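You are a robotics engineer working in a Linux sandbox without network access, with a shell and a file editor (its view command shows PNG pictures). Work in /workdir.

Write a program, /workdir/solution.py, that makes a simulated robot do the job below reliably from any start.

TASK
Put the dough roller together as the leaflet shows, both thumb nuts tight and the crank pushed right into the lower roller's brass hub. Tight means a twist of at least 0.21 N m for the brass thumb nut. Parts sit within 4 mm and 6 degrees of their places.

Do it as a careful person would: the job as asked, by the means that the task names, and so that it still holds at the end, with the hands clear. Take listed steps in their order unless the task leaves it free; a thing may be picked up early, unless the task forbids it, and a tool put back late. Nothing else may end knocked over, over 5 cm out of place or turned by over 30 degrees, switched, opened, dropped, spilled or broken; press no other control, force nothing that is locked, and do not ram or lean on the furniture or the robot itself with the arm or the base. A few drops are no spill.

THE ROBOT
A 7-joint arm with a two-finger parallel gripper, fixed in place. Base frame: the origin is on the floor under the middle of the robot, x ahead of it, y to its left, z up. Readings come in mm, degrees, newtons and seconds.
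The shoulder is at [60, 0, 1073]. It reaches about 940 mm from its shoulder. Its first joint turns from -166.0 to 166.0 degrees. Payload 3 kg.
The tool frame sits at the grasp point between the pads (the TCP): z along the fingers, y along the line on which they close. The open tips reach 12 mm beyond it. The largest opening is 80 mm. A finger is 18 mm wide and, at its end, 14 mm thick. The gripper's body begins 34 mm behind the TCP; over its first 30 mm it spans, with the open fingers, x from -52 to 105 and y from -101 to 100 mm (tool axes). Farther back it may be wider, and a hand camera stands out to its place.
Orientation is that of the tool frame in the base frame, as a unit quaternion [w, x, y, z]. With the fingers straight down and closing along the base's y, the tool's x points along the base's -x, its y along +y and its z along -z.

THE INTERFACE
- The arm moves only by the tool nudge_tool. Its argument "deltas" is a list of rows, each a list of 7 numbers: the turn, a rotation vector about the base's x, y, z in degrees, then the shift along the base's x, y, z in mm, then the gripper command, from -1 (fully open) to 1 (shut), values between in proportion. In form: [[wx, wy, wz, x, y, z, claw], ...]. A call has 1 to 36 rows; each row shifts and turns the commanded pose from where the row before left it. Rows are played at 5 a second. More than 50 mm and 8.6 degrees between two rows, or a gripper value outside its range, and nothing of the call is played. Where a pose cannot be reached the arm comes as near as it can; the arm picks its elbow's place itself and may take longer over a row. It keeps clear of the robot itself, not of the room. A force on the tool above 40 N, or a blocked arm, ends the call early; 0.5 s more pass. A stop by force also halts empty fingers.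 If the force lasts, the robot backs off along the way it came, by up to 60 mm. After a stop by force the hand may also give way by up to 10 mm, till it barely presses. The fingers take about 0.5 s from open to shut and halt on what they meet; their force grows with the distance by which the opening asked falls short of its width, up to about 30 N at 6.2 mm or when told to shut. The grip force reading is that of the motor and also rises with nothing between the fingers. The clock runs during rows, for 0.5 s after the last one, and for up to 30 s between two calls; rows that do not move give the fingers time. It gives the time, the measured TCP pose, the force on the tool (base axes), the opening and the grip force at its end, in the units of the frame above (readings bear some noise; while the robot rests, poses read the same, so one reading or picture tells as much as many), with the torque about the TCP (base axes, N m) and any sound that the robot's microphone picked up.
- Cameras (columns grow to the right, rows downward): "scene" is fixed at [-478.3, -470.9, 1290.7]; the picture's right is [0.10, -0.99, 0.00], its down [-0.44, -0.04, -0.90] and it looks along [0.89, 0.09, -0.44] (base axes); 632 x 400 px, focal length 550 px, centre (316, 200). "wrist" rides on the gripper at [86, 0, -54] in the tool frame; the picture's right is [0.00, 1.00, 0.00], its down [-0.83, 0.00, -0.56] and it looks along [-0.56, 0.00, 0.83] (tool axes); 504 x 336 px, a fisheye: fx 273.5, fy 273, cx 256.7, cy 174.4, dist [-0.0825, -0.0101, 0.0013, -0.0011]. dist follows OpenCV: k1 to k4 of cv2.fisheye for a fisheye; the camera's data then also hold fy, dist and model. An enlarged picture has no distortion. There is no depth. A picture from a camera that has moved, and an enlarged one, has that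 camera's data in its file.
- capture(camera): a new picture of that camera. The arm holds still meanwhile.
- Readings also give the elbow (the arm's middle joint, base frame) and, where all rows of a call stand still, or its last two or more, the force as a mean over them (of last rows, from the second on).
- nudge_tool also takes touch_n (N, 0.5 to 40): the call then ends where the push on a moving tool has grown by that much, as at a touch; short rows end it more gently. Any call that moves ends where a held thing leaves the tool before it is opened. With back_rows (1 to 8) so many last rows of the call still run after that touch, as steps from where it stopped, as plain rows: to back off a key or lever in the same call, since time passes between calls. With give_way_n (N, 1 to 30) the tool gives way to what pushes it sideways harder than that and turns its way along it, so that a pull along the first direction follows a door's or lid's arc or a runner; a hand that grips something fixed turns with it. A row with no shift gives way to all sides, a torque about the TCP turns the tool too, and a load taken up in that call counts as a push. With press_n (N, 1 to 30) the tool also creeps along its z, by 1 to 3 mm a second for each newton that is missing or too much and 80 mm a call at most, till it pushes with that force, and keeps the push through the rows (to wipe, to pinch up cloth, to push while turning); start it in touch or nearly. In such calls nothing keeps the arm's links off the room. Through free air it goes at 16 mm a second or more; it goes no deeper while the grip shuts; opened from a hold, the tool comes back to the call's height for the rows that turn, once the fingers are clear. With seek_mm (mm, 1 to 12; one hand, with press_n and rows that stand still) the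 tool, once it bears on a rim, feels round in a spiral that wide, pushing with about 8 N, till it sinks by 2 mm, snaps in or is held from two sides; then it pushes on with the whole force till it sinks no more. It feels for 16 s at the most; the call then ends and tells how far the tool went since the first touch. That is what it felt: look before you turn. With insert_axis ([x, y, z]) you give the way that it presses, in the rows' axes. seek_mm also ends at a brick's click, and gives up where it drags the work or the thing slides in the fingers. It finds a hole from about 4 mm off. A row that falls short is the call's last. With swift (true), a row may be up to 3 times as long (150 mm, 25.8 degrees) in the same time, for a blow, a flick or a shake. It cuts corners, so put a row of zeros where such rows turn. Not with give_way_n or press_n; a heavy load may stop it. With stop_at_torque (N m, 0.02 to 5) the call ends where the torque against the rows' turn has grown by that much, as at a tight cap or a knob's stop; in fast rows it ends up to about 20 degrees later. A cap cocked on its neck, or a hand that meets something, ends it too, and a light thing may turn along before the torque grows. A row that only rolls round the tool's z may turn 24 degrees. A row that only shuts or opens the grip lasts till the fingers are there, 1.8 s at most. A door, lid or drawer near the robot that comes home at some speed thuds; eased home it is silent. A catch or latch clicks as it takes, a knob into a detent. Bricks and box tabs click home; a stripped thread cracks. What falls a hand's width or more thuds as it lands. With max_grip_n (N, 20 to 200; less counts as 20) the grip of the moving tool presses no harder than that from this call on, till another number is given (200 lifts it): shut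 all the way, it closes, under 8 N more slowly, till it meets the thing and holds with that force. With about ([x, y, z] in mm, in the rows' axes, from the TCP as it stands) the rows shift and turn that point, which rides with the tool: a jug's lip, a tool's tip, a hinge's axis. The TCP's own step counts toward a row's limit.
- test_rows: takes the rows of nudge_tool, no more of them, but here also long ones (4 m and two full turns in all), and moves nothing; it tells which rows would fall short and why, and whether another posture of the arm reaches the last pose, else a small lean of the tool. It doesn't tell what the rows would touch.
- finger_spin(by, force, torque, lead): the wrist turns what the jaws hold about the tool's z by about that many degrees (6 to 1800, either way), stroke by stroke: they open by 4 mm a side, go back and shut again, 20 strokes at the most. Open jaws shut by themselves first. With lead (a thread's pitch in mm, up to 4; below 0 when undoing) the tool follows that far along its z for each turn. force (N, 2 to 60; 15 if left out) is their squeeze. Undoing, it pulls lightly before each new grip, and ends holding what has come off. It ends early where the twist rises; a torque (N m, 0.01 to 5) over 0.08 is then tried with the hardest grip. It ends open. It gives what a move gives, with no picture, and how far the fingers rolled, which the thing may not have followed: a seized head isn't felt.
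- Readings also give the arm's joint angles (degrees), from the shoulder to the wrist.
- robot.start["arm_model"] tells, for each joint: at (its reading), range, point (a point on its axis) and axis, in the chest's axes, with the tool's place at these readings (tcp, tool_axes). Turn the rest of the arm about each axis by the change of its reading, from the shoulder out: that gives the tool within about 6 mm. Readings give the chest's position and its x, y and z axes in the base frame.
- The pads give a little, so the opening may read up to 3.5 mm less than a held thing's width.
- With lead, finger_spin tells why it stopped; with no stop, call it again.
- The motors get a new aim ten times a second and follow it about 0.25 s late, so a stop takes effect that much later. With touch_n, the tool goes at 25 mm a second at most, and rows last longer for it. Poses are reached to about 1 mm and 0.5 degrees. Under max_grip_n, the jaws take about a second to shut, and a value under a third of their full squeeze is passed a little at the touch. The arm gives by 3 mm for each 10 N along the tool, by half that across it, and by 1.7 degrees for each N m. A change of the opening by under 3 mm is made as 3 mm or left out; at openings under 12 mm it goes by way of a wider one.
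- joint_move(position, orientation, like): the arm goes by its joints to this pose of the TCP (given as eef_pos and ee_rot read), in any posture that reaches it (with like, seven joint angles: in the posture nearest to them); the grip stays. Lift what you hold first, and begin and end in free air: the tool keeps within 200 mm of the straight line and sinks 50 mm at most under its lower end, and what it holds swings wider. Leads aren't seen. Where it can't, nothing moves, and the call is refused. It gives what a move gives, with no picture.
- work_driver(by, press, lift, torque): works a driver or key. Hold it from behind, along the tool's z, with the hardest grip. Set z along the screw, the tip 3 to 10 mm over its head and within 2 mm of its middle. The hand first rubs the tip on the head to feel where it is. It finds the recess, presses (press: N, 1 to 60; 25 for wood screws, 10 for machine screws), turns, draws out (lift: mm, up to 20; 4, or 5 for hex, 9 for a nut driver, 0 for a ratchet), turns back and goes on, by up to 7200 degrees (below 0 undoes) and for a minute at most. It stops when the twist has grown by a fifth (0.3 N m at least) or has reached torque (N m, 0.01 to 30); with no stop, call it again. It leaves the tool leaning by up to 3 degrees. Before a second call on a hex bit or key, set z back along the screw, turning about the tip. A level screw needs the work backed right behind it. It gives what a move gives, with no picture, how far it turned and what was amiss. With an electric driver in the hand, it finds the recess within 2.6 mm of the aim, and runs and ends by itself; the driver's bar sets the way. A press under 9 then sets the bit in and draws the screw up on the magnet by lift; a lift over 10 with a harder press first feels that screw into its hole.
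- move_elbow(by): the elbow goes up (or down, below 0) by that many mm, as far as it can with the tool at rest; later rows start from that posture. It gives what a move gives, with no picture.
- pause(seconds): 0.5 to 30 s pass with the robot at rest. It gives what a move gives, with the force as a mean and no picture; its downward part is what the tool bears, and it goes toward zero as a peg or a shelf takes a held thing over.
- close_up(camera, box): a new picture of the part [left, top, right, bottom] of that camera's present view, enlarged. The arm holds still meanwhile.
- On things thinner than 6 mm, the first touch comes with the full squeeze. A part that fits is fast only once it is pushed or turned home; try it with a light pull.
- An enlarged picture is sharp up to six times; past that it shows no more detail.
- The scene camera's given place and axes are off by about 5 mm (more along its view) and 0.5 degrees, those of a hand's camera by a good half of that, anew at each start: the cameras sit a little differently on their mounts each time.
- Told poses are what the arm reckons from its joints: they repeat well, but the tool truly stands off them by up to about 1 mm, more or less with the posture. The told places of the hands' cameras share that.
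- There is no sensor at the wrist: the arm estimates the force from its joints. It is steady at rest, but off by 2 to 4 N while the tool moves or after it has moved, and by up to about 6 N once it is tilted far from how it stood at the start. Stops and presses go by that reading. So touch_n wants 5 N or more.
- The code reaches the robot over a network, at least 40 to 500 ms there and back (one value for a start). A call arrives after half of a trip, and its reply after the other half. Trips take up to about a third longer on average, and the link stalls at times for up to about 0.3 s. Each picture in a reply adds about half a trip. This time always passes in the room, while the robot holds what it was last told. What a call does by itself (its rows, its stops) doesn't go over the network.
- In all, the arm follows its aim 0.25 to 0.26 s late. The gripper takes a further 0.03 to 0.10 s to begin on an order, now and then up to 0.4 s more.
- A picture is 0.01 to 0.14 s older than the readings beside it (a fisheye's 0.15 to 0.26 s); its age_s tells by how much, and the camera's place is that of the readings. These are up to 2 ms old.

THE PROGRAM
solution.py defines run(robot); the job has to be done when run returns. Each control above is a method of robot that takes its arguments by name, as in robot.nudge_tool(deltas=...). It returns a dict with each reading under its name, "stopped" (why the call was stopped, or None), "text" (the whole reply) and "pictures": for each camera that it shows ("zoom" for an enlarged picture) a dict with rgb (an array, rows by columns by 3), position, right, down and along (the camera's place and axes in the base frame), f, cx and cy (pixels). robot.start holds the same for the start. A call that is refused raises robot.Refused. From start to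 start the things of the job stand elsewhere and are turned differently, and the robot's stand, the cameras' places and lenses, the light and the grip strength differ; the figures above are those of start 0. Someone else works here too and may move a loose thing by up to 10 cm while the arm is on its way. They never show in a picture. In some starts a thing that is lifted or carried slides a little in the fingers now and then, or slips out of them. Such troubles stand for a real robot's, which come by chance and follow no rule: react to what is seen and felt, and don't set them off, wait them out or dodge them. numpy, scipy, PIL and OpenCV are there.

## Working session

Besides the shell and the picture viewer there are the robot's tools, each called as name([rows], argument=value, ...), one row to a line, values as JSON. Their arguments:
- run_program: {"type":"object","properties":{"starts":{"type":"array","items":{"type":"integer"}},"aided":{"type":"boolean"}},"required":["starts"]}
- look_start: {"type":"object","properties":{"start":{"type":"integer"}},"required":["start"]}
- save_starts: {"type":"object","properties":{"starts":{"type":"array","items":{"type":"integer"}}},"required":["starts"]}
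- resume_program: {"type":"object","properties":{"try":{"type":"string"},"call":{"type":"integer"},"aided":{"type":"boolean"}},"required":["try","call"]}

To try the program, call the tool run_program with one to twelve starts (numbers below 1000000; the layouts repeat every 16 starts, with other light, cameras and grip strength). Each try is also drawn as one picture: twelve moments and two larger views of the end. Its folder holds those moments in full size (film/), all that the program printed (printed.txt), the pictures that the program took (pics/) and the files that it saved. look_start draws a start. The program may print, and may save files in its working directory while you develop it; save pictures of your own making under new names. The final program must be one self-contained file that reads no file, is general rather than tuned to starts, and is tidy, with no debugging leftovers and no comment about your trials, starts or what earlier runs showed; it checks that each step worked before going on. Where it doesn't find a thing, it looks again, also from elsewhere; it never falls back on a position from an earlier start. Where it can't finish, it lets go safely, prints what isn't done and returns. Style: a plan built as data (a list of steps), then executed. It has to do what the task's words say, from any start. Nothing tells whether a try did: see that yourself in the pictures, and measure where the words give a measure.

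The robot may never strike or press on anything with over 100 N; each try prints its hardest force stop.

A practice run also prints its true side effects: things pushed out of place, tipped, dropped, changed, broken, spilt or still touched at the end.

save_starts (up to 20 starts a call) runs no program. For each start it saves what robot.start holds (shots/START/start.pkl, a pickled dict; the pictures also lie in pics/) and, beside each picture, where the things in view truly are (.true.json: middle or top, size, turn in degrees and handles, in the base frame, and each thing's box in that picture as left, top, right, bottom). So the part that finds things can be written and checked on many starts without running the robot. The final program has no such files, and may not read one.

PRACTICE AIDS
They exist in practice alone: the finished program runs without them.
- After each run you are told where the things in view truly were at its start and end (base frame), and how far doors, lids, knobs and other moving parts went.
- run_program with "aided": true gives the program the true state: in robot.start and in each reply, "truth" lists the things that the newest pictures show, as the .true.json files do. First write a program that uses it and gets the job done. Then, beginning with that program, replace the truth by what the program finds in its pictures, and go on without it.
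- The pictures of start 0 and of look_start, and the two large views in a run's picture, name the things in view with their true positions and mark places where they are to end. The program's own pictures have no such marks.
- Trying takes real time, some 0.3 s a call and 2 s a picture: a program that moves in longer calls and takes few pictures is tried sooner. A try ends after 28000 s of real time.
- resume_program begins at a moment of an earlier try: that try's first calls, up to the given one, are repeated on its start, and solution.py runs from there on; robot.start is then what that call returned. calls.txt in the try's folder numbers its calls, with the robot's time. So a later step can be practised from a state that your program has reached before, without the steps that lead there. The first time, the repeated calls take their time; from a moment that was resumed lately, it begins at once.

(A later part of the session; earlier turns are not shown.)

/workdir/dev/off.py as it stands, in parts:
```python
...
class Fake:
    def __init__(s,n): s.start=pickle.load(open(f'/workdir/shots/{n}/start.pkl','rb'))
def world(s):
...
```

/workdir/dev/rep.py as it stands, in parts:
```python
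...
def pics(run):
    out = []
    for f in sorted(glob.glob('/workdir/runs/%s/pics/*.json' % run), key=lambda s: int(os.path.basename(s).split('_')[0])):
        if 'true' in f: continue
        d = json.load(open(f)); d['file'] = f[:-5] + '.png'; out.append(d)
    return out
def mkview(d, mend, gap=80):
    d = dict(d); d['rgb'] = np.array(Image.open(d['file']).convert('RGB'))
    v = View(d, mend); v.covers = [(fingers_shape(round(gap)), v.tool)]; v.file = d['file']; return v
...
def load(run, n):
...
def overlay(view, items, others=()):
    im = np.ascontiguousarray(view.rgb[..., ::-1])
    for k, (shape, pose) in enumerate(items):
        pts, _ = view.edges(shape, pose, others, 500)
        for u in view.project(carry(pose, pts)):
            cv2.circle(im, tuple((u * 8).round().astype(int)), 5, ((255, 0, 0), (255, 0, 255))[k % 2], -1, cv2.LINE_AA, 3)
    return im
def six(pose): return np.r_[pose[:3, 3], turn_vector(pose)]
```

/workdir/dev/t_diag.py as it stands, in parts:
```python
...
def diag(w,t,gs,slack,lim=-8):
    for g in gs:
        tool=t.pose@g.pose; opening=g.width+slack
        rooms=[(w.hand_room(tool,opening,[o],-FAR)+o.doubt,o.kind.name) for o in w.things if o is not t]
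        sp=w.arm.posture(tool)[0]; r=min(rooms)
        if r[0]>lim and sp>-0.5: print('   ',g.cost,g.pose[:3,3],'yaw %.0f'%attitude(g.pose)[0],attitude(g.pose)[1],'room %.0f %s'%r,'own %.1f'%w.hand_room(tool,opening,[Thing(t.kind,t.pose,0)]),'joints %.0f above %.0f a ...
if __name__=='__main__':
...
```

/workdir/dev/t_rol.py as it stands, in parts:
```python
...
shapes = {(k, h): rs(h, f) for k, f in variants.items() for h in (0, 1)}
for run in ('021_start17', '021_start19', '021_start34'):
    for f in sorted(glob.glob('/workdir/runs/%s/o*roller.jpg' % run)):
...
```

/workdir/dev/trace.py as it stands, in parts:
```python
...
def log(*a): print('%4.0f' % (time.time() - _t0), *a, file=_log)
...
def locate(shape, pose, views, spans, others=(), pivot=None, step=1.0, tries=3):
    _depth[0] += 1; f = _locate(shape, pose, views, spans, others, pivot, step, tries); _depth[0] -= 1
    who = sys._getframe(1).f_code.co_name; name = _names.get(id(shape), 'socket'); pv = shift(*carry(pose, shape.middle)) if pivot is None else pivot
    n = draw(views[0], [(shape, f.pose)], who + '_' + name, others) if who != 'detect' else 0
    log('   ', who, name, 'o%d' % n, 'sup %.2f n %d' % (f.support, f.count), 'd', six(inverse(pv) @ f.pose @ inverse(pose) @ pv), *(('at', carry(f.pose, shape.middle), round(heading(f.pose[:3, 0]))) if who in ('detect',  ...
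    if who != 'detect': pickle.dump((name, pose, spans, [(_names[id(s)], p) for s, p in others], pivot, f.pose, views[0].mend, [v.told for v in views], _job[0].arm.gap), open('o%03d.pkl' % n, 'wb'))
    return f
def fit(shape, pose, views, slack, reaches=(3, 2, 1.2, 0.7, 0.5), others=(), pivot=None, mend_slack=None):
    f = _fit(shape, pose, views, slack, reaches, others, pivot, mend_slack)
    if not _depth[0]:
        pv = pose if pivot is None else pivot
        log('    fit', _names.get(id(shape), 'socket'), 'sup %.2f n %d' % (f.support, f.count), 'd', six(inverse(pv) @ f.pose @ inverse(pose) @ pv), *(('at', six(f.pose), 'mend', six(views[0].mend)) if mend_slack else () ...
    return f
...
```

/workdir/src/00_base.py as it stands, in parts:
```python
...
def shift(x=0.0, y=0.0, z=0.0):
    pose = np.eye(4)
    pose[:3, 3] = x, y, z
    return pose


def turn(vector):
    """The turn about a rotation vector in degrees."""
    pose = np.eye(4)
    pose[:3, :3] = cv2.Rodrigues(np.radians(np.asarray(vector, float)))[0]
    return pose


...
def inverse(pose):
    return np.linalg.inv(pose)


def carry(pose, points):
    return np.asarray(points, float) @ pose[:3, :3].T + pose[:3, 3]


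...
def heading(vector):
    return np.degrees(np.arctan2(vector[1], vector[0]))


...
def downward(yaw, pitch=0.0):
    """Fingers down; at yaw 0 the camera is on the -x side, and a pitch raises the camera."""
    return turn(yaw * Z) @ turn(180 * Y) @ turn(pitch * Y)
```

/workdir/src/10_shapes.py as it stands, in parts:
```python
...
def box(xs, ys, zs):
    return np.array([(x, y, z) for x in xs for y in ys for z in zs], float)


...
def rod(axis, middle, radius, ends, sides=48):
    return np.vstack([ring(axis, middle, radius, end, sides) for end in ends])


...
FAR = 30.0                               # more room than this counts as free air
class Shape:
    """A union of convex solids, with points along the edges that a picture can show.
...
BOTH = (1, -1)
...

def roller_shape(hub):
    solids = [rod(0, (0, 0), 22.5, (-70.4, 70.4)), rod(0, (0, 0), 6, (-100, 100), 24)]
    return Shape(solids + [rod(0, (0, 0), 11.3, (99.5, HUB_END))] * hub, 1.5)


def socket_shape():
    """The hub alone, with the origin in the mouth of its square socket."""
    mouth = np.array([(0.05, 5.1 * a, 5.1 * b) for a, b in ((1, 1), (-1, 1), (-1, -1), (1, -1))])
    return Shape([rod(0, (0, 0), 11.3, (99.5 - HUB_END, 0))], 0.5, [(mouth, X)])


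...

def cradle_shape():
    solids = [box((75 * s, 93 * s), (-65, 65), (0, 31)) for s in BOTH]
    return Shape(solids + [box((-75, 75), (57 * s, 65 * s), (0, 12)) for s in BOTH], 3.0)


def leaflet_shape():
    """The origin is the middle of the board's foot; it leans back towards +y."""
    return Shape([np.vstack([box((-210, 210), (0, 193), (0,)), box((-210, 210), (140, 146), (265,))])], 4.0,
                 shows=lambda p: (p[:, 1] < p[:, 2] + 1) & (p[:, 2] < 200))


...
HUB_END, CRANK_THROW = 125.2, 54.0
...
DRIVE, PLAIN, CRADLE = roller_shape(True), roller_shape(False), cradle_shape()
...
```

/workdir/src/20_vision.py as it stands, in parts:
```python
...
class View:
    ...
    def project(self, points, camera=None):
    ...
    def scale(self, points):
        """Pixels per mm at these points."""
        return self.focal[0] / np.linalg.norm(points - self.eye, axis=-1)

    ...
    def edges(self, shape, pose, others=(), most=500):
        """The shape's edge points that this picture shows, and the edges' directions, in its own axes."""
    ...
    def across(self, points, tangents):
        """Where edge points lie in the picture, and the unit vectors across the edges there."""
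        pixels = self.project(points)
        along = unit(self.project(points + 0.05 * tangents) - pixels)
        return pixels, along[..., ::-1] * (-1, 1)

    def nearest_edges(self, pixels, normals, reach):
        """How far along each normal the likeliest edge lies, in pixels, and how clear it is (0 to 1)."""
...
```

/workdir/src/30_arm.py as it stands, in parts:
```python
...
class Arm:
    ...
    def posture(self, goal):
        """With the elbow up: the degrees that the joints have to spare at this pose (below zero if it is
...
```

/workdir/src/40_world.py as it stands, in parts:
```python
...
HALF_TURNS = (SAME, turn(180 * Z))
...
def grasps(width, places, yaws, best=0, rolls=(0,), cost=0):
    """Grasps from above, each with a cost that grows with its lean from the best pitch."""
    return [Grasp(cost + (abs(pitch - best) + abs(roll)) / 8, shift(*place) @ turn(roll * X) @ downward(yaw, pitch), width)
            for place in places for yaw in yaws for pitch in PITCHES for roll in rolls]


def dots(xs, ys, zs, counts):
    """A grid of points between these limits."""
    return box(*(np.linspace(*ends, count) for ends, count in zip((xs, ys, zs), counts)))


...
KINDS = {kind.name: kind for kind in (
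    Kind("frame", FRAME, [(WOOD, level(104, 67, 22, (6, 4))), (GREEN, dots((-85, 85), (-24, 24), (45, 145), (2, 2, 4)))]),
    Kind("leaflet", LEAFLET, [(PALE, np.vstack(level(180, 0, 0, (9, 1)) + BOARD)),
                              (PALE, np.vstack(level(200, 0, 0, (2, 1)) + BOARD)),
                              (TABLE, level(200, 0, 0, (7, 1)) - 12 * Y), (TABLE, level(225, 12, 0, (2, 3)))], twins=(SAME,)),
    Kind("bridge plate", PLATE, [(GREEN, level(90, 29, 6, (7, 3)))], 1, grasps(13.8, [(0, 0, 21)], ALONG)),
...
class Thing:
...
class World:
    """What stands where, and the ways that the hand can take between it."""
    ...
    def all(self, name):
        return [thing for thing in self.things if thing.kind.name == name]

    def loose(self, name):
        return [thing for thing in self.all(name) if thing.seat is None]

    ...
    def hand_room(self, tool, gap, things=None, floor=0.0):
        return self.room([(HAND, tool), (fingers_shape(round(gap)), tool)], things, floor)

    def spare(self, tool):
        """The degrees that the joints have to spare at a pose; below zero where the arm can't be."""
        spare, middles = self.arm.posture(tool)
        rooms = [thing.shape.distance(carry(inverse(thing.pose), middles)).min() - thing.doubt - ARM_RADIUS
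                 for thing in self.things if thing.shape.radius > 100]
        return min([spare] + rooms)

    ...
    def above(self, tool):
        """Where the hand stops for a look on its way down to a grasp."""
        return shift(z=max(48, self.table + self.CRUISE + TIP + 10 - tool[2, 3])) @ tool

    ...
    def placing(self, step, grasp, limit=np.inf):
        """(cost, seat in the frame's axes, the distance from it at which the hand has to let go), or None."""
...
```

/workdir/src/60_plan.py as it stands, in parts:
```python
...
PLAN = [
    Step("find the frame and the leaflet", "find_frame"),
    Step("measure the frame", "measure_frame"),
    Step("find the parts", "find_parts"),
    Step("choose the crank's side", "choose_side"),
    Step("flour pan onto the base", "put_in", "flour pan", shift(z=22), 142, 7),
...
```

View /tmp/m.jpg

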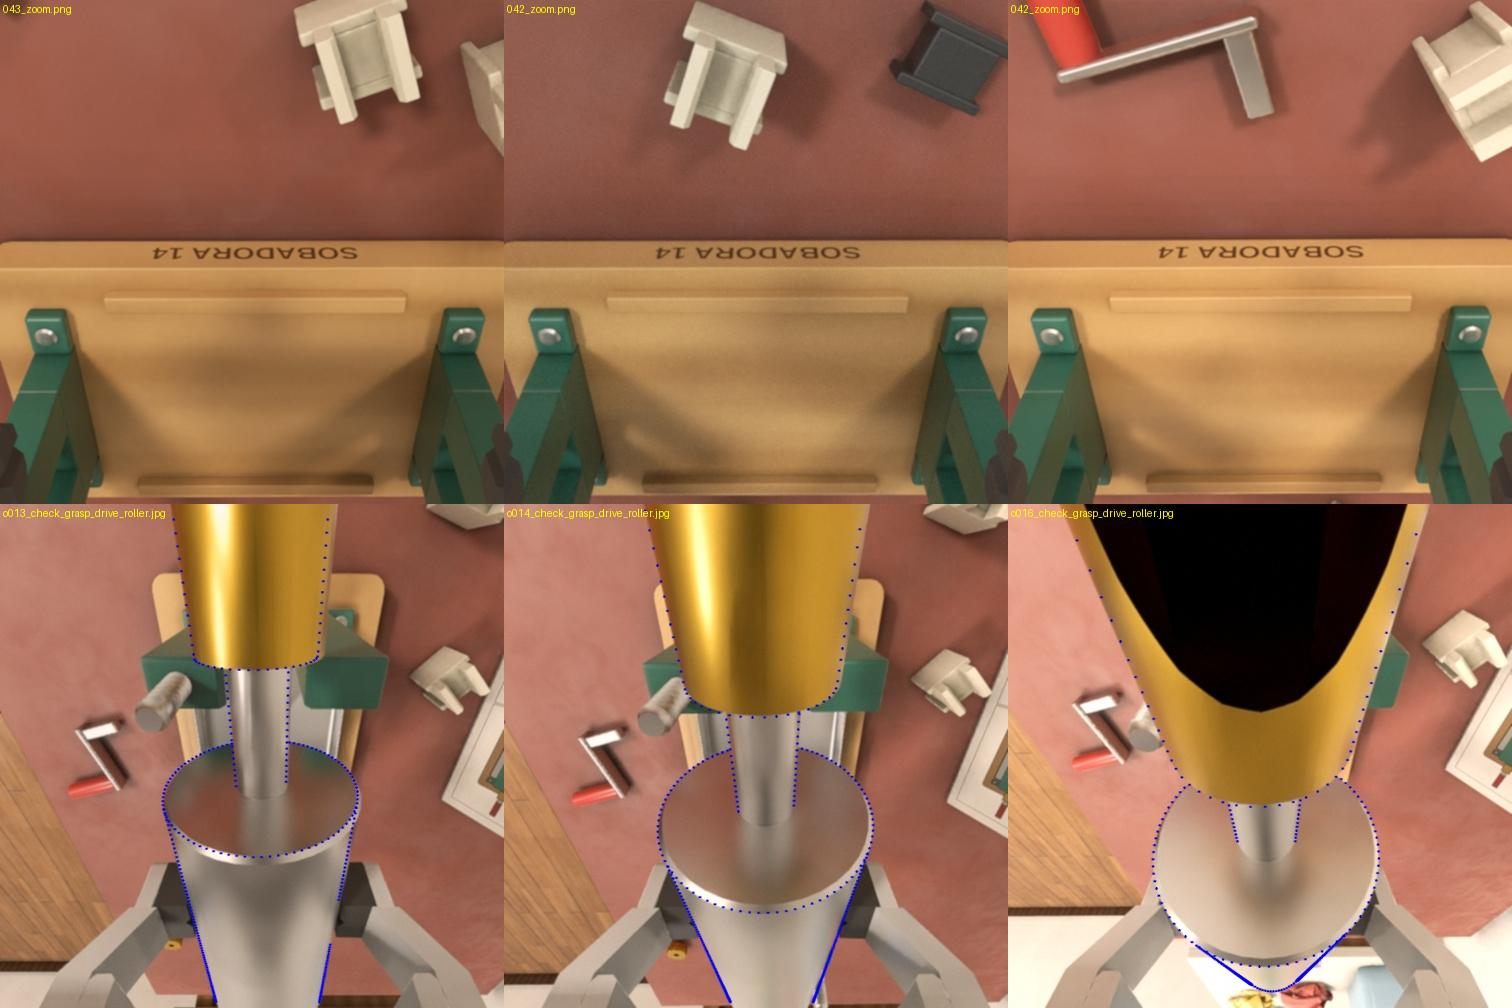

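```bash
cd /workdir/dev; python - <<'E'
from rep import *
print(open(glob.glob('/workdir/shots/2/pics/*scene.true.json')[0]).read()[:900])
class Fake:
    def __init__(s,n): s.start=pickle.load(open(f'/workdir/shots/{n}/start.pkl','rb'))
for run,s in (('021_start17',1),('021_start19',3),('021_start34',2)):
    st=pickle.load(open(f'/workdir/runs/{run}/state33.pkl','rb'))
    w=World(Arm(Fake(s)),st['table'],[Thing(KINDS[n],p,d,se) for n,p,d,se in st['things']],st['ground'])
    frame=w.frame
    if carry(inverse(frame.pose), w.arm.shoulder)[1] > 0: frame.pose = frame.pose @ HALF_TURNS[1]
    view=mkview([d for d in pics(run) if 'zoom' in d['file']][6],st['mend'])
    face = carry(frame.pose, dots((-95, 95), (-75, -75), (7, 13), (381, 1, 7)))
    line = cv2.remap(view.image, view.project(face).reshape(381, 7, 2).astype(np.float32), None, cv2.INTER_LINEAR)
    line = np.log(line.mean((1, 2)) + 0.01)[None]
    grain = abs(cv2.GaussianBlur(line, (0, 0), 1.5) - cv2.GaussianBlur(line, (0, 0), 8))[0]
    print(run, heading(frame.pose[:3,0]), np.median(grain[110:270]) , np.median(np.r_[grain[:90], grain[-90:]]))
    fixtures = replace(w, things=[thing for thing in w.things if not thing.kind.grasps])
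    for roll in (-12,0,12): print([ (lambda r: r and round(r[0],1))(fixtures.placing(replace(PLAN[-1], seat=PLAN[-1].seat @ turn(roll * X)), g)) for g in KINDS["crank"].grasps[:12]])
E
cat e5.py; cat e3.py
```

```text
{"time_s": 0.0, "things": [{"name": "dough roller frame", "centre": [414.0, 541.0, 831.0], "size": [224.0, 150.0, 182.0], "yaw": -45.0, "tilt": 0, "foot_top_z": [740.0, 922.0], "box": [240, 141, 365, 282]}, {"name": "steel flour pan", "centre": [732.0, 488.0, 750.0], "size": [148.0, 110.0, 20.0], "yaw": -123.0, "tilt": 0, "foot_top_z": [740.0, 760.0], "box": [266, 158, 333, 189]}, {"name": "cream bearing block", "centre": [257.0, 487.0, 763.0], "size": [25.0, 32.0, 47.0], "yaw": -12.0, "tilt": 0, "foot_top_z": [740.0, 787.0], "box": [343, 261, 364, 292]}, {"name": "cream bearing block", "centre": [127.0, 698.0, 763.0], "size": [25.0, 32.0, 47.0], "yaw": 2.0, "tilt": 0, "foot_top_z": [740.0, 787.0], "box": [222, 324, 247, 364]}, {"name": "cream bearing block", "centre": [389.0, 732.0, 763.0], "size": [25.0, 32.0, 47.0], "yaw": -64.0, "tilt": 0, "foot_top_z": [740.0, 787.0], "box": [194, 2
021_start17 -30.58806457243045 0.030336589 0.00086167455
[np.float64(1.8), np.float64(1.8), np.float64(1.8), np.float64(1.8), np.float64(1.8), np.float64(1.8), np.float64(1.8), np.float64(1.8), np.float64(2.2), np.float64(3.0), np.float64(4.3), np.float64(1.6)]
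[np.float64(2.1), np.float64(2.1), np.float64(2.1), np.float64(2.1), np.float64(2.1), np.float64(1.8), np.float64(2.1), np.float64(0.6), np.float64(2.1), np.float64(0.6), np.float64(0.6), np.float64(0.4)]
[None, None, None, None, None, None, None, None, None, np.float64(1.8), np.float64(1.8), np.float64(1.6)]
021_start19 -42.53552322770595 0.026754871 0.0007390976
[np.float64(1.9), np.float64(1.9), np.float64(1.9), np.float64(1.9), np.float64(1.9), np.float64(1.9), np.float64(1.9), np.float64(1.9), np.float64(2.3), np.float64(1.9), np.float64(1.9), np.float64(1.5)]
[np.float64(2.2), np.float64(2.2), np.float64(2.2), np.float64(2.2), np.float64(2.2), np.float64(1.8), np.float64(2.2), np.float64(0.6), np.float64(2.2), np.float64(0.6), np.float64(0.6), np.float64(0.3)]
[None, None, None, None, None, None, None, None, None, np.float64(1.9), np.float64(1.9), np.float64(1.5)]
021_start34 -45.19205119026135 0.021944568 0.00050602853
[np.float64(1.9), np.float64(1.9), np.float64(1.9), np.float64(1.9), np.float64(1.9), np.float64(1.9), np.float64(1.9), np.float64(1.9), np.float64(2.3), np.float64(1.9), np.float64(1.9), np.float64(1.5)]
[np.float64(2.2), np.float64(2.2), np.float64(2.2), np.float64(2.2), np.float64(2.2), np.float64(1.9), np.float64(2.2), np.float64(0.7), np.float64(2.5), np.float64(0.7), np.float64(0.7), np.float64(0.2)]
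[None, None, None, None, None, None, None, None, None, np.float64(1.9), np.float64(1.9), np.float64(1.5)]

def run(robot):
    arm, F = resume(robot); arm.open_to(80)
    H = F @ shift(HUB_END, 0, 90); views = []
    for yaw, pitch, d in ((160, -20, 170), (200, -20, 170)):
        transit(arm, aimed(H[:3, 3], heading(F[:3, 0]) + yaw, pitch, d), 980); state(arm)
        views.append(arm.look(carry(H, box((-28, 5), (-15, 15), (-15, 15)))))
    f = max((fit(SOCKET, H @ turn(a * X), views, (2, 1, 1, 10, .3, .3)) for a in range(-45, 45, 15)), key=lambda f: f.support)
    print('socket', six(inverse(H) @ f.pose), f.support); H = f.pose
    for v in views: draw(v, [(SOCKET, H)], 'socket')
    base = lambda t: tpose(t) @ shift(-42, -27, 8)
    G = pick(arm, CRANK, base(things('crank')[0]), shift(52, 54, 5) @ downward(180), 36, 'crank', base=base, slack=(2, .5, 1, 3, 3, 1))
    seat = inverse(F) @ H
    at = lambda x: H @ shift(x) @ inverse(G)
    transit(arm, at(15), 990)
    G, v = in_hand(arm, CRANK, G, (1, .5, 1, 2, 2, 1), extra=carry(H, box((-28, 5), (-15, 15), (-15, 15))), others=[(SOCKET, H)])
    arm.settle(at(3), axes=(H[:3, 1], H[:3, 2]))
    def show(tag):
        print(tag, six(inverse(H) @ arm.pose @ G), 'F', H[:3, :3].T @ arm.reply.get('mean force', arm.force), 'T', H[:3, :3].T @ arm.reply['wrist_torque'], (arm.reply['stopped'] or '')[:50], [l for l in arm.reply['text'].split('\n') if 'heard' in l])
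    def pic():
        arm.look(carry(H, box((-28, 45), (-15, 25), (-15, 15))))
    def step(d, tag):
        arm.play(arm.rows(arm.aim, [shift(*(d * H[:3, 0])) @ arm.aim]) + arm.still(3)); show(tag)
    for dy, dz, roll in ((1, 0, 0), (-1, 0, 0), (0, 1, 0), (0, -1, 0), (1.6, 0, 0), (0, 1.6, 0), (0, 0, 5), (0, 0, -9)):
        g = H @ shift(3, dy, dz) @ turn(roll * X) @ inverse(G)
        arm.go(at(6)); arm.settle(g, axes=(H[:3, 1], H[:3, 2]))
        arm.go(shift(*(-12 * H[:3, 0])) @ arm.aim, touch_n=6, mm=2); show('try %s %s %s' % (dy, dz, roll))
        arm.go(g, mm=4)
    arm.settle(at(3), axes=(H[:3, 1], H[:3, 2]))
    arm.go(shift(*(-20 * H[:3, 0])) @ arm.aim, touch_n=7, mm=2); show('touch')
    for k in range(10): step(-1.5, 'in')
    for k in range(12): step(1.5, 'out')
    arm.go(shift(*(-20 * H[:3, 0])) @ arm.aim, touch_n=28, mm=2); show('hard'); print(arm.reply['text'][:400])
    for k in range(9): step(1.5, 'out')

def run(robot):
    arm, F = resume(robot)
    base = lambda t: shift(*tpose(t)[:3, 3]) @ turn(Z * bearing(arm, tpose(t)))
    seats = [shift(85 * s, 26 * s, 166.6) @ turn(Z * (bearing(arm, F) - heading(F[:3, 0]))) for s in (1, -1)]
    def tr(name):
        for t in robot.capture(camera='wrist')['truth']:
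            if name in t['name'] and t['centre'][2] > 800: print('   ', {k: v for k, v in t.items() if k not in ('box', 'size', 'name')})
    def spin(by, torque):
        t = time.time(); r = arm.note(robot.finger_spin(by=by, force=15, torque=torque, lead=1.25)); arm.claw = 1 - 2 * 44 / 80
        print('spin', by, torque, r['fingers rolled'], r['strokes'], r['stopped'], r['wrist_torque'], 'real', round(time.time() - t), [l for l in r['text'].split('\n') if 'sound' in l or 'hear' in l])
        return r['fingers rolled'] if not r['stopped'] else 9999
    def height(k):
        N = F @ seats[k]; transit(arm, N @ shift(z=50) @ downward(0), 960)
        v = arm.look(carry(N, box((-22, 22), (-22, 22), (0, 30))))
        f = fit(NUT, N @ shift(z=1), [v], (.4, .4, 3, .5, .5, 0)); print('height', six(inverse(N) @ f.pose), f.support); draw(v, [(NUT, f.pose)], 'h')
        return f.pose
    def again(k, torque):
        N = height(k); arm.settle(N @ shift(z=22) @ downward(0)); arm.go(N @ shift(z=15.5) @ downward(0), touch_n=8); spin(720, torque); tr('nut'); tr('plate')
    for k in (0, 1):
        G = pick(arm, NUT, base(things('nut')[k]), shift(z=16) @ downward(0), 44, 'nut', base=base)
        G, F2 = over_seat(arm, NUT, G, F, seats[k], 20)
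        lower(arm, G, F, seats[k], 17.5, 3)
        h = (inverse(F @ seats[k]) @ arm.pose @ G)[2, 3]
        left = (h - .8) / 1.25 * 360
        while left > 20: left -= spin(min(left, 900), 0.08)
        height(k); tr('nut'); tr('plate')
    again(0, .1); again(1, .3); again(0, .3); again(1, .3)
    height(0); height(1)
    # the socket
    arm.open_to(80)
    H = F @ shift(HUB_END, 0, 89.5)
    for pitch, d in ((-10, 170), (-25, 200)):
        transit(arm, aimed(H[:3, 3], heading(F[:3, 0]) + 180, pitch, d)); state(arm)
        arm.look(carry(H, box((-20, 5), (-15, 15), (-15, 15))))
```

```bash
cd /workdir/dev; cat > t_rol2.py <<'E'
from rep import *
def rs(hub, b, half=70.4):
    barrel = np.vstack([rod(0, (0, 0), 22.5, (b - half, half - b)), rod(0, (0, 0), 22.5 - b, (-half, half))]) if b else rod(0, (0, 0), 22.5, (-half, half))
    solids = [barrel, rod(0, (0, 0), 6, (-100, 100), 24)]
    return Shape(solids + [rod(0, (0, 0), 11.3, (99.5, HUB_END))] * hub, 1.5)
shapes = {k: rs(1, *k) for k in ((0, 70.4), (1.0, 70.4), (1.5, 70.4), (1.0, 70), (1.5, 70))}
ims = []
for run, n in (('021_start17', 10), ('021_start17', 11), ('021_start17', 12), ('021_start19', 11), ('021_start19', 12), ('021_start34', 12), ('021_start34', 13), ('021_start34', 14), ('021_start34', 15), ('021_start34', 16), ('021_start34', 18), ('021_start34', 19)):
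    r = load(run, n); out = []
    for k, sh in shapes.items():
        g = locate(sh, r['pose'], r['views'], r['spans'], r['others'], r['pivot'])
        out.append('%.2f %s' % (g.support, six(inverse(r['found']) @ g.pose)[[0, 2, 4]]))
    print(run[-2:], n, ' | '.join(out))
r = load('021_start34', 13)
im = cv2.resize(cv2.imread(r['views'][0].file)[130:400, 130:400], None, fx=3, fy=3, interpolation=cv2.INTER_CUBIC)
im2 = cv2.resize(overlay(r['views'][0], [(DRIVE, r['found'])])[130:400, 130:400], None, fx=3, fy=3, interpolation=cv2.INTER_CUBIC)
cv2.imwrite('/tmp/a.png', np.hstack([im, im2]))
E
python t_rol2.py
```

```text
17 10 0.78 [-0.  0. -0.] | 0.84 [0.2 0.2 0.1] | 0.74 [0.2 0.2 0.1] | 0.73 [0.7 0.2 0. ] | 0.64 [0.4 0.1 0.1]
17 11 0.81 [0. 0. 0.] | 0.88 [0.7 0.2 0.3] | 0.79 [ 1.  -0.  -0.2] | 0.84 [1.1 0.1 0.3] | 0.74 [ 1.4 -0.  -0.2]
17 12 0.87 [-0.  0.  0.] | 0.87 [-0.3 -0.2  0.8] | 0.81 [-1.1 -0.9  1.4] | 0.85 [-0.3 -0.4  1.2] | 0.80 [-1.4 -1.2  1.8]
19 11 0.85 [-0.  0.  0.] | 0.78 [ 0.1 -0.2 -0. ] | 0.75 [ 0.2 -0.2 -0. ] | 0.73 [ 0.4 -0.2 -0. ] | 0.68 [ 0.5 -0.2 -0. ]
19 12 0.82 [-0.  0. -0.] | 0.86 [0.6 0.9 1.2] | 0.79 [0.9 1.1 1.7] | 0.87 [0.9 1.1 1.6] | 0.80 [1.2 0.8 2. ]
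34 12 0.78 [ 0. -0. -0.] | 0.83 [1.  0.1 0.1] | 0.71 [0.9 0.1 0. ] | 0.76 [1.5 0.1 0. ] | 0.68 [ 1.1 -0.   0. ]
34 13 0.82 [-0.  0. -0.] | 0.94 [ 0.9 -0.  -1.1] | 0.85 [ 1.3 -0.1 -1.6] | 0.89 [ 1.3  0.  -1.1] | 0.78 [ 1.8  0.  -1.2]
34 14 0.82 [-0.  0.  0.] | 0.92 [ 0.8 -0.7 -0.6] | 0.80 [ 1.4 -0.7 -0.8] | 0.88 [ 1.2 -0.7 -0.6] | 0.78 [ 1.8 -0.7 -0.7]
34 15 0.86 [ 0.  0. -0.] | 0.91 [ 0.9 -0.   0. ] | 0.89 [ 1.5 -0.  -0.2] | 0.88 [ 1.4 -0.   0.1] | 0.81 [ 1.9  0.  -0.1]
34 16 0.85 [-0.  0.  0.] | 0.87 [ 1.2 -5.7 -4.6] | 0.77 [ 1.5  0.  -0.1] | 0.87 [ 1.6 -5.7 -4.6] | 0.76 [ 1.9  0.  -0.1]
34 18 0.83 [0. 0. 0.] | 0.86 [-1.   0.1 -0.1] | 0.79 [-1.5  0.  -0.1] | 0.85 [-1.4  0.  -0.1] | 0.78 [-1.9  0.  -0. ]
34 19 0.84 [-0.  0. -0.] | 0.85 [-0.6  0.9 -1.1] | 0.80 [-0.8  1.2 -1.6] | 0.83 [-0.9  1.5 -1.5] | 0.78 [-1.   1.6 -2.3]
```

View /tmp/a.png

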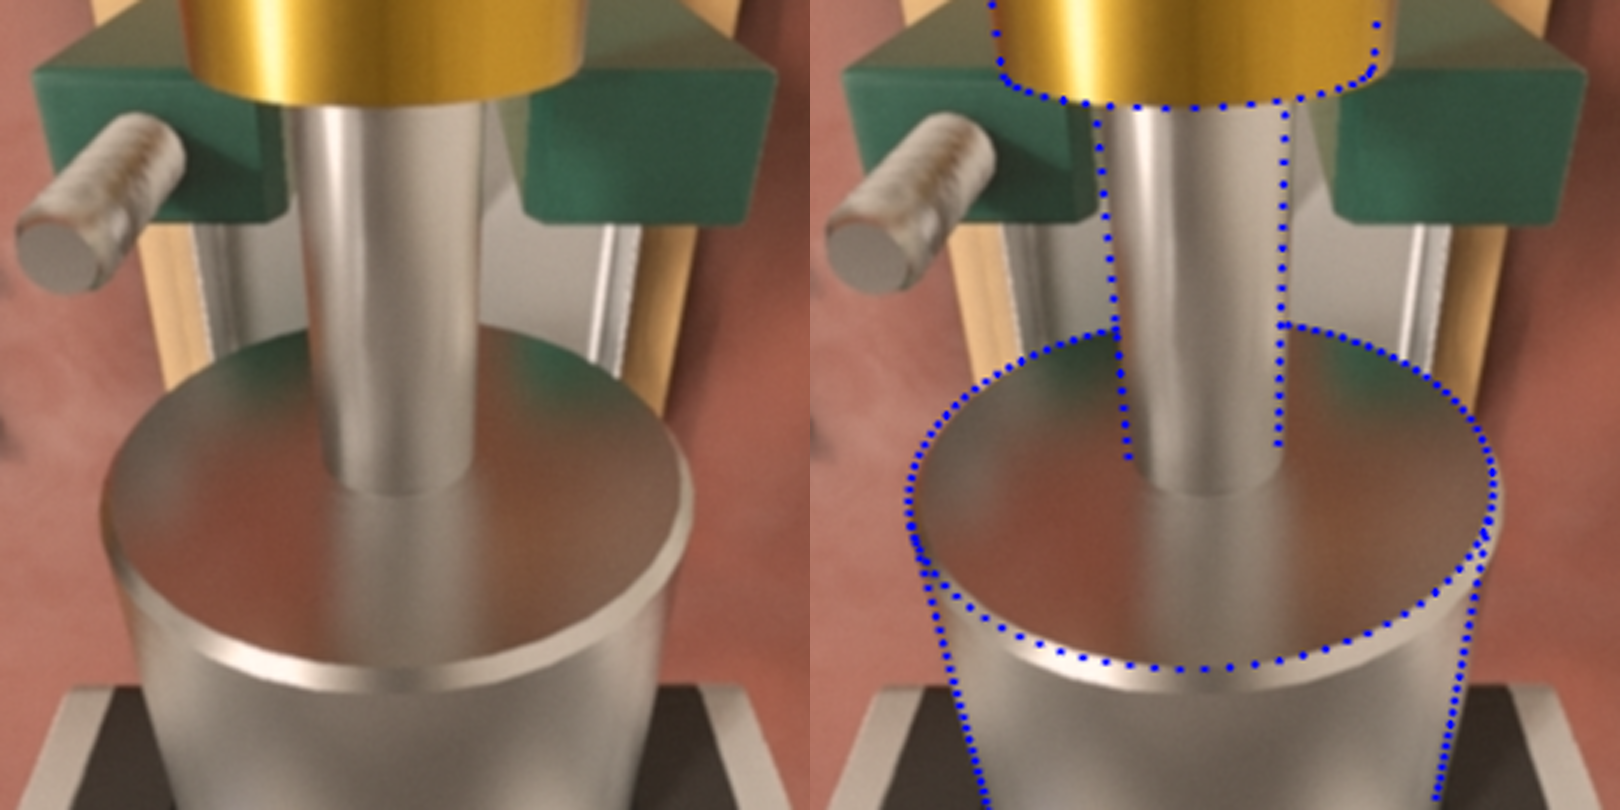

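```bash
cd /workdir/dev; cat > t_rol3.py <<'E'
from rep import *
def rs(b, half, r, hin, hr, hb, jr, hout=125.2):
    barrel = np.vstack([rod(0, (0, 0), r, (b - half, half - b)), rod(0, (0, 0), r - b, (-half, half))])
    hub = np.vstack([rod(0, (0, 0), hr, (hin + hb, hout - hb)), rod(0, (0, 0), hr - hb, (hin, hout))]) if hb else rod(0, (0, 0), hr, (hin, hout))
    return Shape([barrel, rod(0, (0, 0), jr, (-100, 100), 24), hub], 1.5)
R = [load(run, n) for run, n in (('021_start17', 10), ('021_start17', 11), ('021_start17', 12), ('021_start19', 11), ('021_start19', 12), ('021_start19', 13), ('021_start34', 12), ('021_start34', 13), ('021_start34', 14), ('021_start34', 15), ('021_start34', 18), ('021_start34', 19))]
def score(p):
    sh = rs(*p); tot = []
    for r in R:
        g = fit(sh, r['found'], r['views'], (2, 2, 2, 0.01, 2, 1), (2, 1.2, .7, .5, .4), r['others'])
        v = r['views'][0]; pts, tg = v.edges(sh, g.pose, r['others']); px, nr = v.across(carry(g.pose, pts), tg @ g.pose[:3, :3].T); sc = v.scale(carry(g.pose, pts))
        d, c = v.nearest_edges(px, nr, max(2, .6 * np.median(sc)))
        tot.append(np.mean(c * np.exp(-(d / sc / .25) ** 2)))
    return np.mean(tot)
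p = [1.0, 70.4, 22.5, 99.5, 11.3, 0, 6, 125.2]; best = score(p); print(best)
for _ in range(2):
  for k, vals in ((1, (70, 70.5, 70.8, 71, 71.3)), (3, (98.5, 99, 99.5, 100, 100.5)), (4, (11, 11.3, 11.5, 12)), (0, (.8, 1, 1.2)), (5, (0, .5, 1)), (6, (5.8, 6, 6.2)), (7, (124.5, 125, 125.5, 126))):
    ss = []
    for v in vals:
        q = list(p); q[k] = v; ss.append(score(q))
    print(k, vals, np.round(ss, 3).tolist()); p[k] = vals[int(np.argmax(ss))]
print(p)
E
time python t_rol3.py
```

```text
0.6939742761083133
1 (70, 70.5, 70.8, 71, 71.3) [0.636, 0.702, 0.7, 0.681, 0.657]
3 (98.5, 99, 99.5, 100, 100.5) [0.662, 0.673, 0.702, 0.67, 0.654]
4 (11, 11.3, 11.5, 12) [0.671, 0.702, 0.707, 0.647]
0 (0.8, 1, 1.2) [0.667, 0.707, 0.683]
5 (0, 0.5, 1) [0.707, 0.67, 0.651]
6 (5.8, 6, 6.2) [0.697, 0.707, 0.697]
7 (124.5, 125, 125.5, 126) [0.705, 0.707, 0.706, 0.702]
1 (70, 70.5, 70.8, 71, 71.3) [0.643, 0.707, 0.695, 0.677, 0.655]
3 (98.5, 99, 99.5, 100, 100.5) [0.666, 0.674, 0.707, 0.679, 0.666]
4 (11, 11.3, 11.5, 12) [0.672, 0.702, 0.707, 0.65]
0 (0.8, 1, 1.2) [0.668, 0.707, 0.683]
5 (0, 0.5, 1) [0.707, 0.671, 0.65]
6 (5.8, 6, 6.2) [0.698, 0.707, 0.697]
7 (124.5, 125, 125.5, 126) [0.705, 0.707, 0.706, 0.702]
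[1, 70.5, 22.5, 99.5, 11.5, 0, 6, 125]
real	0m31.298s
user	0m37.732s
sys	0m0.267s
```

```bash
cd /workdir; python - <<'E'
import re
p='src/10_shapes.py'; s=open(p).read()
s=s.replace('''def roller_shape(hub):
    solids = [rod(0, (0, 0), 22.5, (-70.4, 70.4)), rod(0, (0, 0), 6, (-100, 100), 24)]
    return Shape(solids + [rod(0, (0, 0), 11.3, (99.5, HUB_END))] * hub, 1.5)
''','''def roller_shape(hub, shows=None):
    barrel = np.vstack([rod(0, (0, 0), 22.5, (-69.5, 69.5)), rod(0, (0, 0), 21.5, (-70.5, 70.5))])
    solids = [barrel, rod(0, (0, 0), 6, (-100, 100), 24)] + [rod(0, (0, 0), 11.5, (99.5, HUB_END))] * hub
    return Shape(solids, 1.5, shows=shows)
''')
s=s.replace("rod(0, (0, 0), 11.3, (99.5 - HUB_END, 0))","rod(0, (0, 0), 11.5, (99.5 - HUB_END, 0))")
s=s.replace('''    solids = [box((75 * s, 93 * s), (-65, 65), (0, 31)) for s in BOTH]
''','''    solids = [box((75 * s, 93 * s), (-65, 65), (0, 21.5)) for s in BOTH]
    solids += [box((75 * s, 93 * s), ys, (21.5, 31)) for s in BOTH for ys in CHEEKS]
''')
open(p,'w').write(s)
E
cd dev; sed -i 's/^exec.*/CHEEKS=[(0,1)]\n&/' rep.py; python - <<'E'
from rep import *
r=load('021_start17',20); v=r['views'][0]
cr=[p for s,p in r['others'] if s is CRADLE][0]
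P=r['found']; print(six(inverse(cr)@P)); r2=load('021_start17',10); cr2=[p for s,p in r2['others'] if s is CRADLE][0]; print(six(inverse(cr2)@r2['found']), six(inverse(P)@r2['found']))
# rectify the plane z=31 and z=21.5 in the roller's axes
ims=[]
for z in (31,21.5):
    g=np.stack(np.meshgrid(np.arange(60,110,.125),np.arange(-100,100,.125),[z-27.7],indexing='ij'),-1)[:,:,0]
    if np.linalg.norm(carry(P,g[0,0])-v.eye)>np.linalg.norm(carry(P,g[0,0]*(-1,1,1))-v.eye): g=g*(-1,-1,1)
    im=cv2.remap(v.rgb[...,::-1].copy(),v.project(carry(P,g)).astype(np.float32),None,cv2.INTER_LINEAR)
    for k in range(0,1600,80): cv2.line(im,(k,0),(k,12),(255,255,255)); cv2.putText(im,str(k//8-100),(k,25),0,.4,(255,255,255))
    for k in range(0,400,40): cv2.line(im,(0,k),(12,k),(255,255,255)); cv2.putText(im,str(k//8+60),(14,k+5),0,.4,(255,255,255))
    ims.append(im)
cv2.imwrite('/tmp/a.png',np.vstack(ims))
E
```

```text
[  0.9 -37.8  27.6   0.   -0.1  -0.4]
[  1.4  36.2  27.4   0.   -0.  179.6] [  0.   74.   -0.1   0.1  -0.  180. ]
```

View /tmp/a.png

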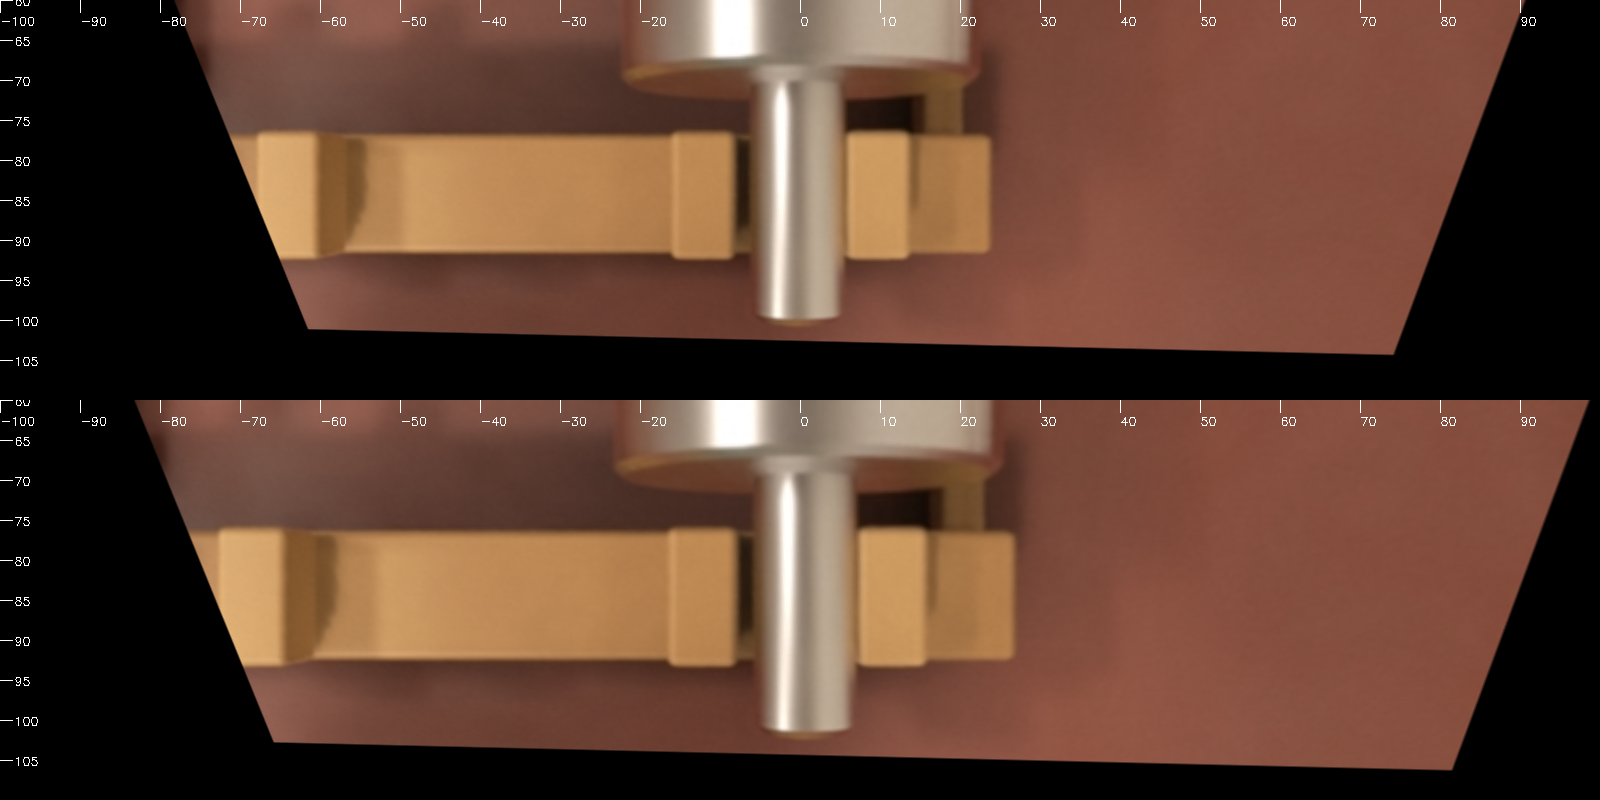

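View /workdir/runs/021_start34/film.png

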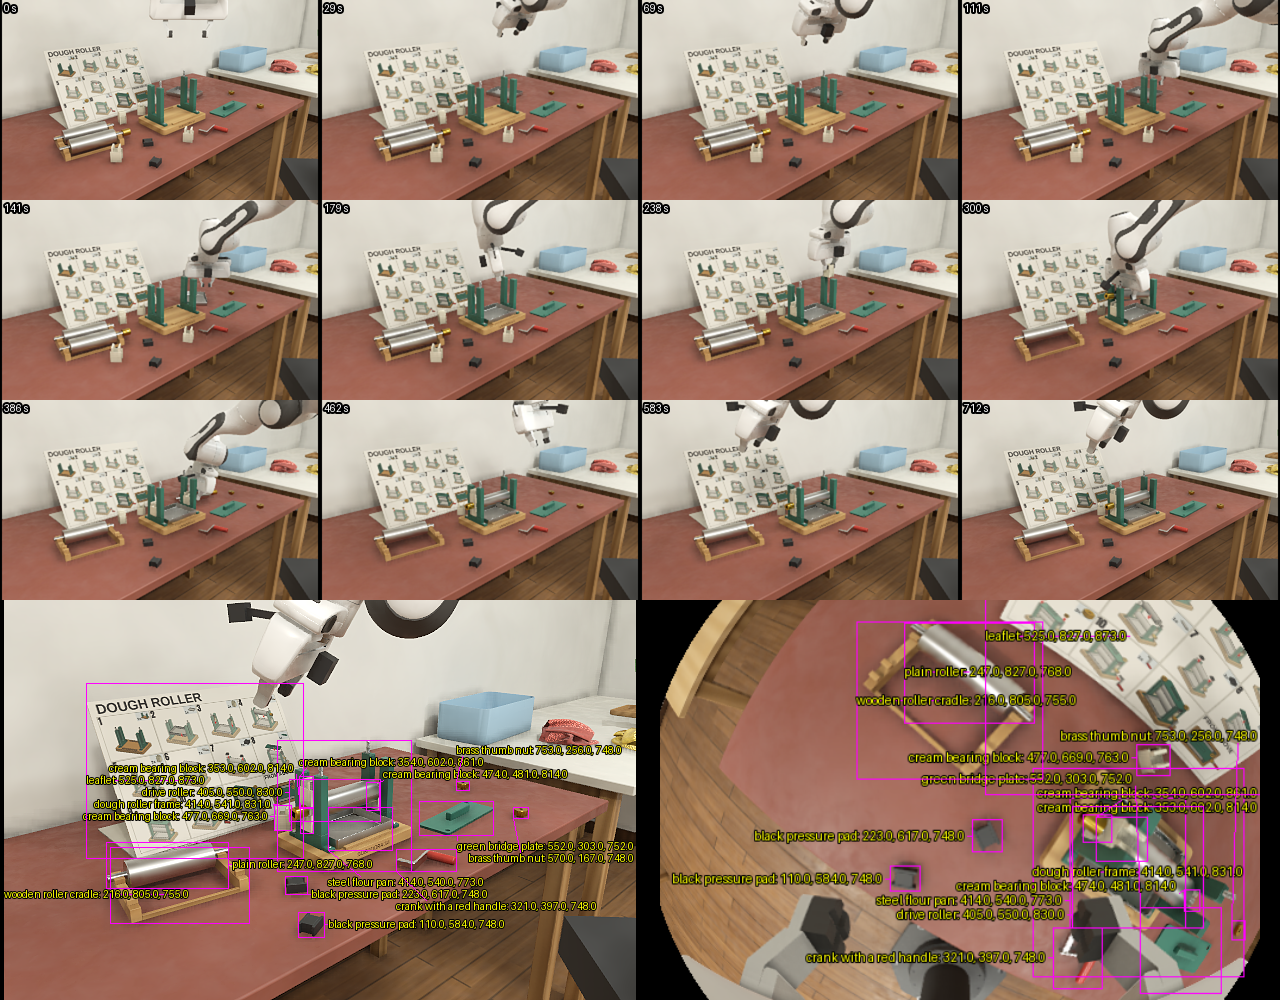

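```bash
cd /workdir; python - <<'E'
p='src/10_shapes.py'; s=open(p).read()
a=s.index('def cradle_shape'); b=s.index('def leaflet_shape')
s=s[:a]+'''def cradle_shape():
    solids = [box((-77, 77), (55 * s, 63 * s), (0, 12)) for s in BOTH]
    for s in BOTH:
        xs = (77 * s, 92.5 * s)
        solids += [box(xs, (-63.5, 63.5), (0, 21.5))] + [box(xs, (y - 4, y + 4), (21.5, 31)) for y in (-48, -26, 26, 48)]
    return Shape(solids, 3.0)


'''+s[b:]
open(p,'w').write(s)
E
cd dev; sed -i '/^CHEEKS/d' rep.py; cat >> rep.py <<'E'
class Fake:
    def __init__(s,n): s.start=pickle.load(open(f'/workdir/shots/{n}/start.pkl','rb'))
def state(run, call):
    st=pickle.load(open(f'/workdir/runs/{run}/state{call}.pkl','rb'))
    return World(Arm(Fake(int(run.split('start')[1]) % 16)),st['table'],[Thing(KINDS[n],p,d,se) for n,p,d,se in st['things']],st['ground'])
E
python - <<'E'
from rep import *
w=state('021_start34',205)
b=w.loose('bearing block')[0]; print(six(b.pose), six(w.all('leaflet')[0].pose), six(inverse(w.frame.pose)@b.pose), six(inverse(w.all('leaflet')[0].pose)@b.pose), w.arm.shoulder)
for yaw,z,wd in ((90,42,24.8),(-90,42,24.8),(0,47,23.7),(180,47,23.7)):
    for pitch in range(-40,41,8):
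        tool=b.pose@shift(z=z)@downward(yaw,pitch)
        print(yaw,pitch,[(t.kind.name[:5],round(w.hand_room(tool,wd+10,[t],-FAR),1)) for t in w.things if t is not b and w.hand_room(tool,wd+10,[t],-FAR)<8],'own %.1f'%w.hand_room(tool,wd+10,[replace(b,doubt=1.0)]),'spare %.0f %.0f'%(w.arm.posture(tool)[0],w.spare(tool)),'above %.0f'%w.spare(w.above(tool)))
E
```

```text
[476.8 669.6 739.7   0.    0.    0.7] [452.2 761.1 743.5   0.    0.  -45.4] [  45.6 -135.5    0.1   -0.1   -0.  -134.1] [ 82.5 -46.7  -3.8   0.    0.   46.1] [  60.     0.1 1073. ]
90 -40 [('frame', np.float64(-10.1)), ('flour', np.float64(-5.3)), ('beari', np.float64(2.9)), ('drive', np.float64(-7.4)), ('beari', np.float64(2.2))] own 4.0 spare 37 -19 above -19
90 -32 [('frame', np.float64(-8.9)), ('leafl', np.float64(5.7)), ('flour', np.float64(-8.1)), ('beari', np.float64(6.9)), ('drive', np.float64(2.2)), ('beari', np.float64(1.5))] own 4.0 spare 36 -42 above -2
90 -24 [('frame', np.float64(-8.9)), ('leafl', np.float64(2.4)), ('flour', np.float64(2.2)), ('beari', np.float64(1.6))] own 4.0 spare 33 -25 above -2
90 -16 [('frame', np.float64(-8.9)), ('leafl', np.float64(-1.3))] own 4.0 spare 27 -25 above 23
90 -8 [('frame', np.float64(-2.4)), ('leafl', np.float64(-5.2))] own 4.0 spare 18 -3 above 21
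90 0 [('leafl', np.float64(-9.2))] own 4.0 spare 4 4 above 7
90 8 [('leafl', np.float64(-13.5))] own 4.0 spare -1 -1 above -1
90 16 [('leafl', np.float64(-17.7))] own 4.0 spare -1 -1 above -1
90 24 [('leafl', np.float64(-22.0))] own 4.0 spare -1 -1 above -1
90 32 [('leafl', np.float64(-26.4))] own 4.0 spare -1 -1 above -1
90 40 [('leafl', np.float64(-38.4))] own 4.0 spare -1 -1 above -1
-90 -40 [('leafl', np.float64(-38.4))] own 4.0 spare -1 -1 above -1
-90 -32 [('leafl', np.float64(-37.3))] own 4.0 spare -1 -1 above -1
-90 -24 [('leafl', np.float64(-28.2))] own 4.0 spare -1 -1 above -1
-90 -16 [('leafl', np.float64(-17.8))] own 4.0 spare -1 -1 above -1
-90 -8 [('leafl', np.float64(-13.5))] own 4.0 spare -1 -1 above -1
-90 0 [('leafl', np.float64(-9.2))] own 4.0 spare -4 -4 above -4
-90 8 [('frame', np.float64(-2.4)), ('leafl', np.float64(-5.2))] own 4.0 spare -8 -8 above -7
-90 16 [('frame', np.float64(-8.9)), ('leafl', np.float64(-1.3))] own 4.0 spare -14 -25 above -13
-90 24 [('frame', np.float64(-8.9)), ('leafl', np.float64(2.4)), ('beari', np.float64(2.2))] own 4.0 spare -24 -25 above -23
-90 32 [('frame', np.float64(-8.9)), ('leafl', np.float64(5.7)), ('beari', np.float64(6.9)), ('drive', np.float64(2.2)), ('beari', np.float64(1.5))] own 4.0 spare -37 -41 above -35
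-90 40 [('frame', np.float64(-8.9)), ('beari', np.float64(2.9)), ('drive', np.float64(-7.4)), ('beari', np.float64(2.2))] own 4.0 spare -55 -55 above -52
0 -40 [('frame', np.float64(-14.4)), ('drive', np.float64(-5.5)), ('beari', np.float64(-3.9))] own 3.5 spare 19 -43 above -13
0 -32 [('frame', np.float64(-3.5)), ('drive', np.float64(2.8))] own 2.9 spare 26 -32 above -7
0 -24 [('leafl', np.float64(7.0))] own 3.2 spare 24 -27 above 11
0 -16 [('leafl', np.float64(3.2))] own 1.3 spare 20 -16 above 22
0 -8 [('leafl', np.float64(-0.8))] own 0.9 spare 14 3 above 17
0 0 [('leafl', np.float64(-5.0))] own 1.9 spare 5 5 above 8
0 8 [('leafl', np.float64(-9.3))] own 0.9 spare -18 -18 above -9
0 16 [('leafl', np.float64(-13.7))] own 1.3 spare -1 -1 above -1
0 24 [('leafl', np.float64(-18.1))] own 3.2 spare -1 -1 above -1
0 32 [('leafl', np.float64(-22.6))] own 2.9 spare -1 -2 above -1
0 40 [('leafl', np.float64(-36.3))] own 3.5 spare -1 -1 above -1
180 -40 [('leafl', np.float64(-38.8))] own 3.5 spare -1 -1 above -1
180 -32 [('leafl', np.float64(-37.6))] own 2.9 spare -1 -2 above -1
180 -24 [('leafl', np.float64(-28.6))] own 3.2 spare -1 -1 above -1
180 -16 [('leafl', np.float64(-18.1))] own 1.3 spare -1 -1 above -1
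180 -8 [('leafl', np.float64(-9.3))] own 0.9 spare -18 -18 above -9
180 0 [('leafl', np.float64(-5.0))] own 1.9 spare 5 5 above 8
180 8 [('leafl', np.float64(-0.8))] own 0.9 spare 14 3 above 17
180 16 [('leafl', np.float64(3.2))] own 1.3 spare 20 -16 above 22
180 24 [('leafl', np.float64(7.0))] own 3.2 spare 24 -27 above 11
180 32 [('frame', np.float64(-3.5)), ('drive', np.float64(2.8))] own 2.9 spare 26 -32 above -7
180 40 [('frame', np.float64(-14.4)), ('drive', np.float64(-5.5)), ('beari', np.float64(-3.9))] own 3.5 spare 28 -43 above -13
```

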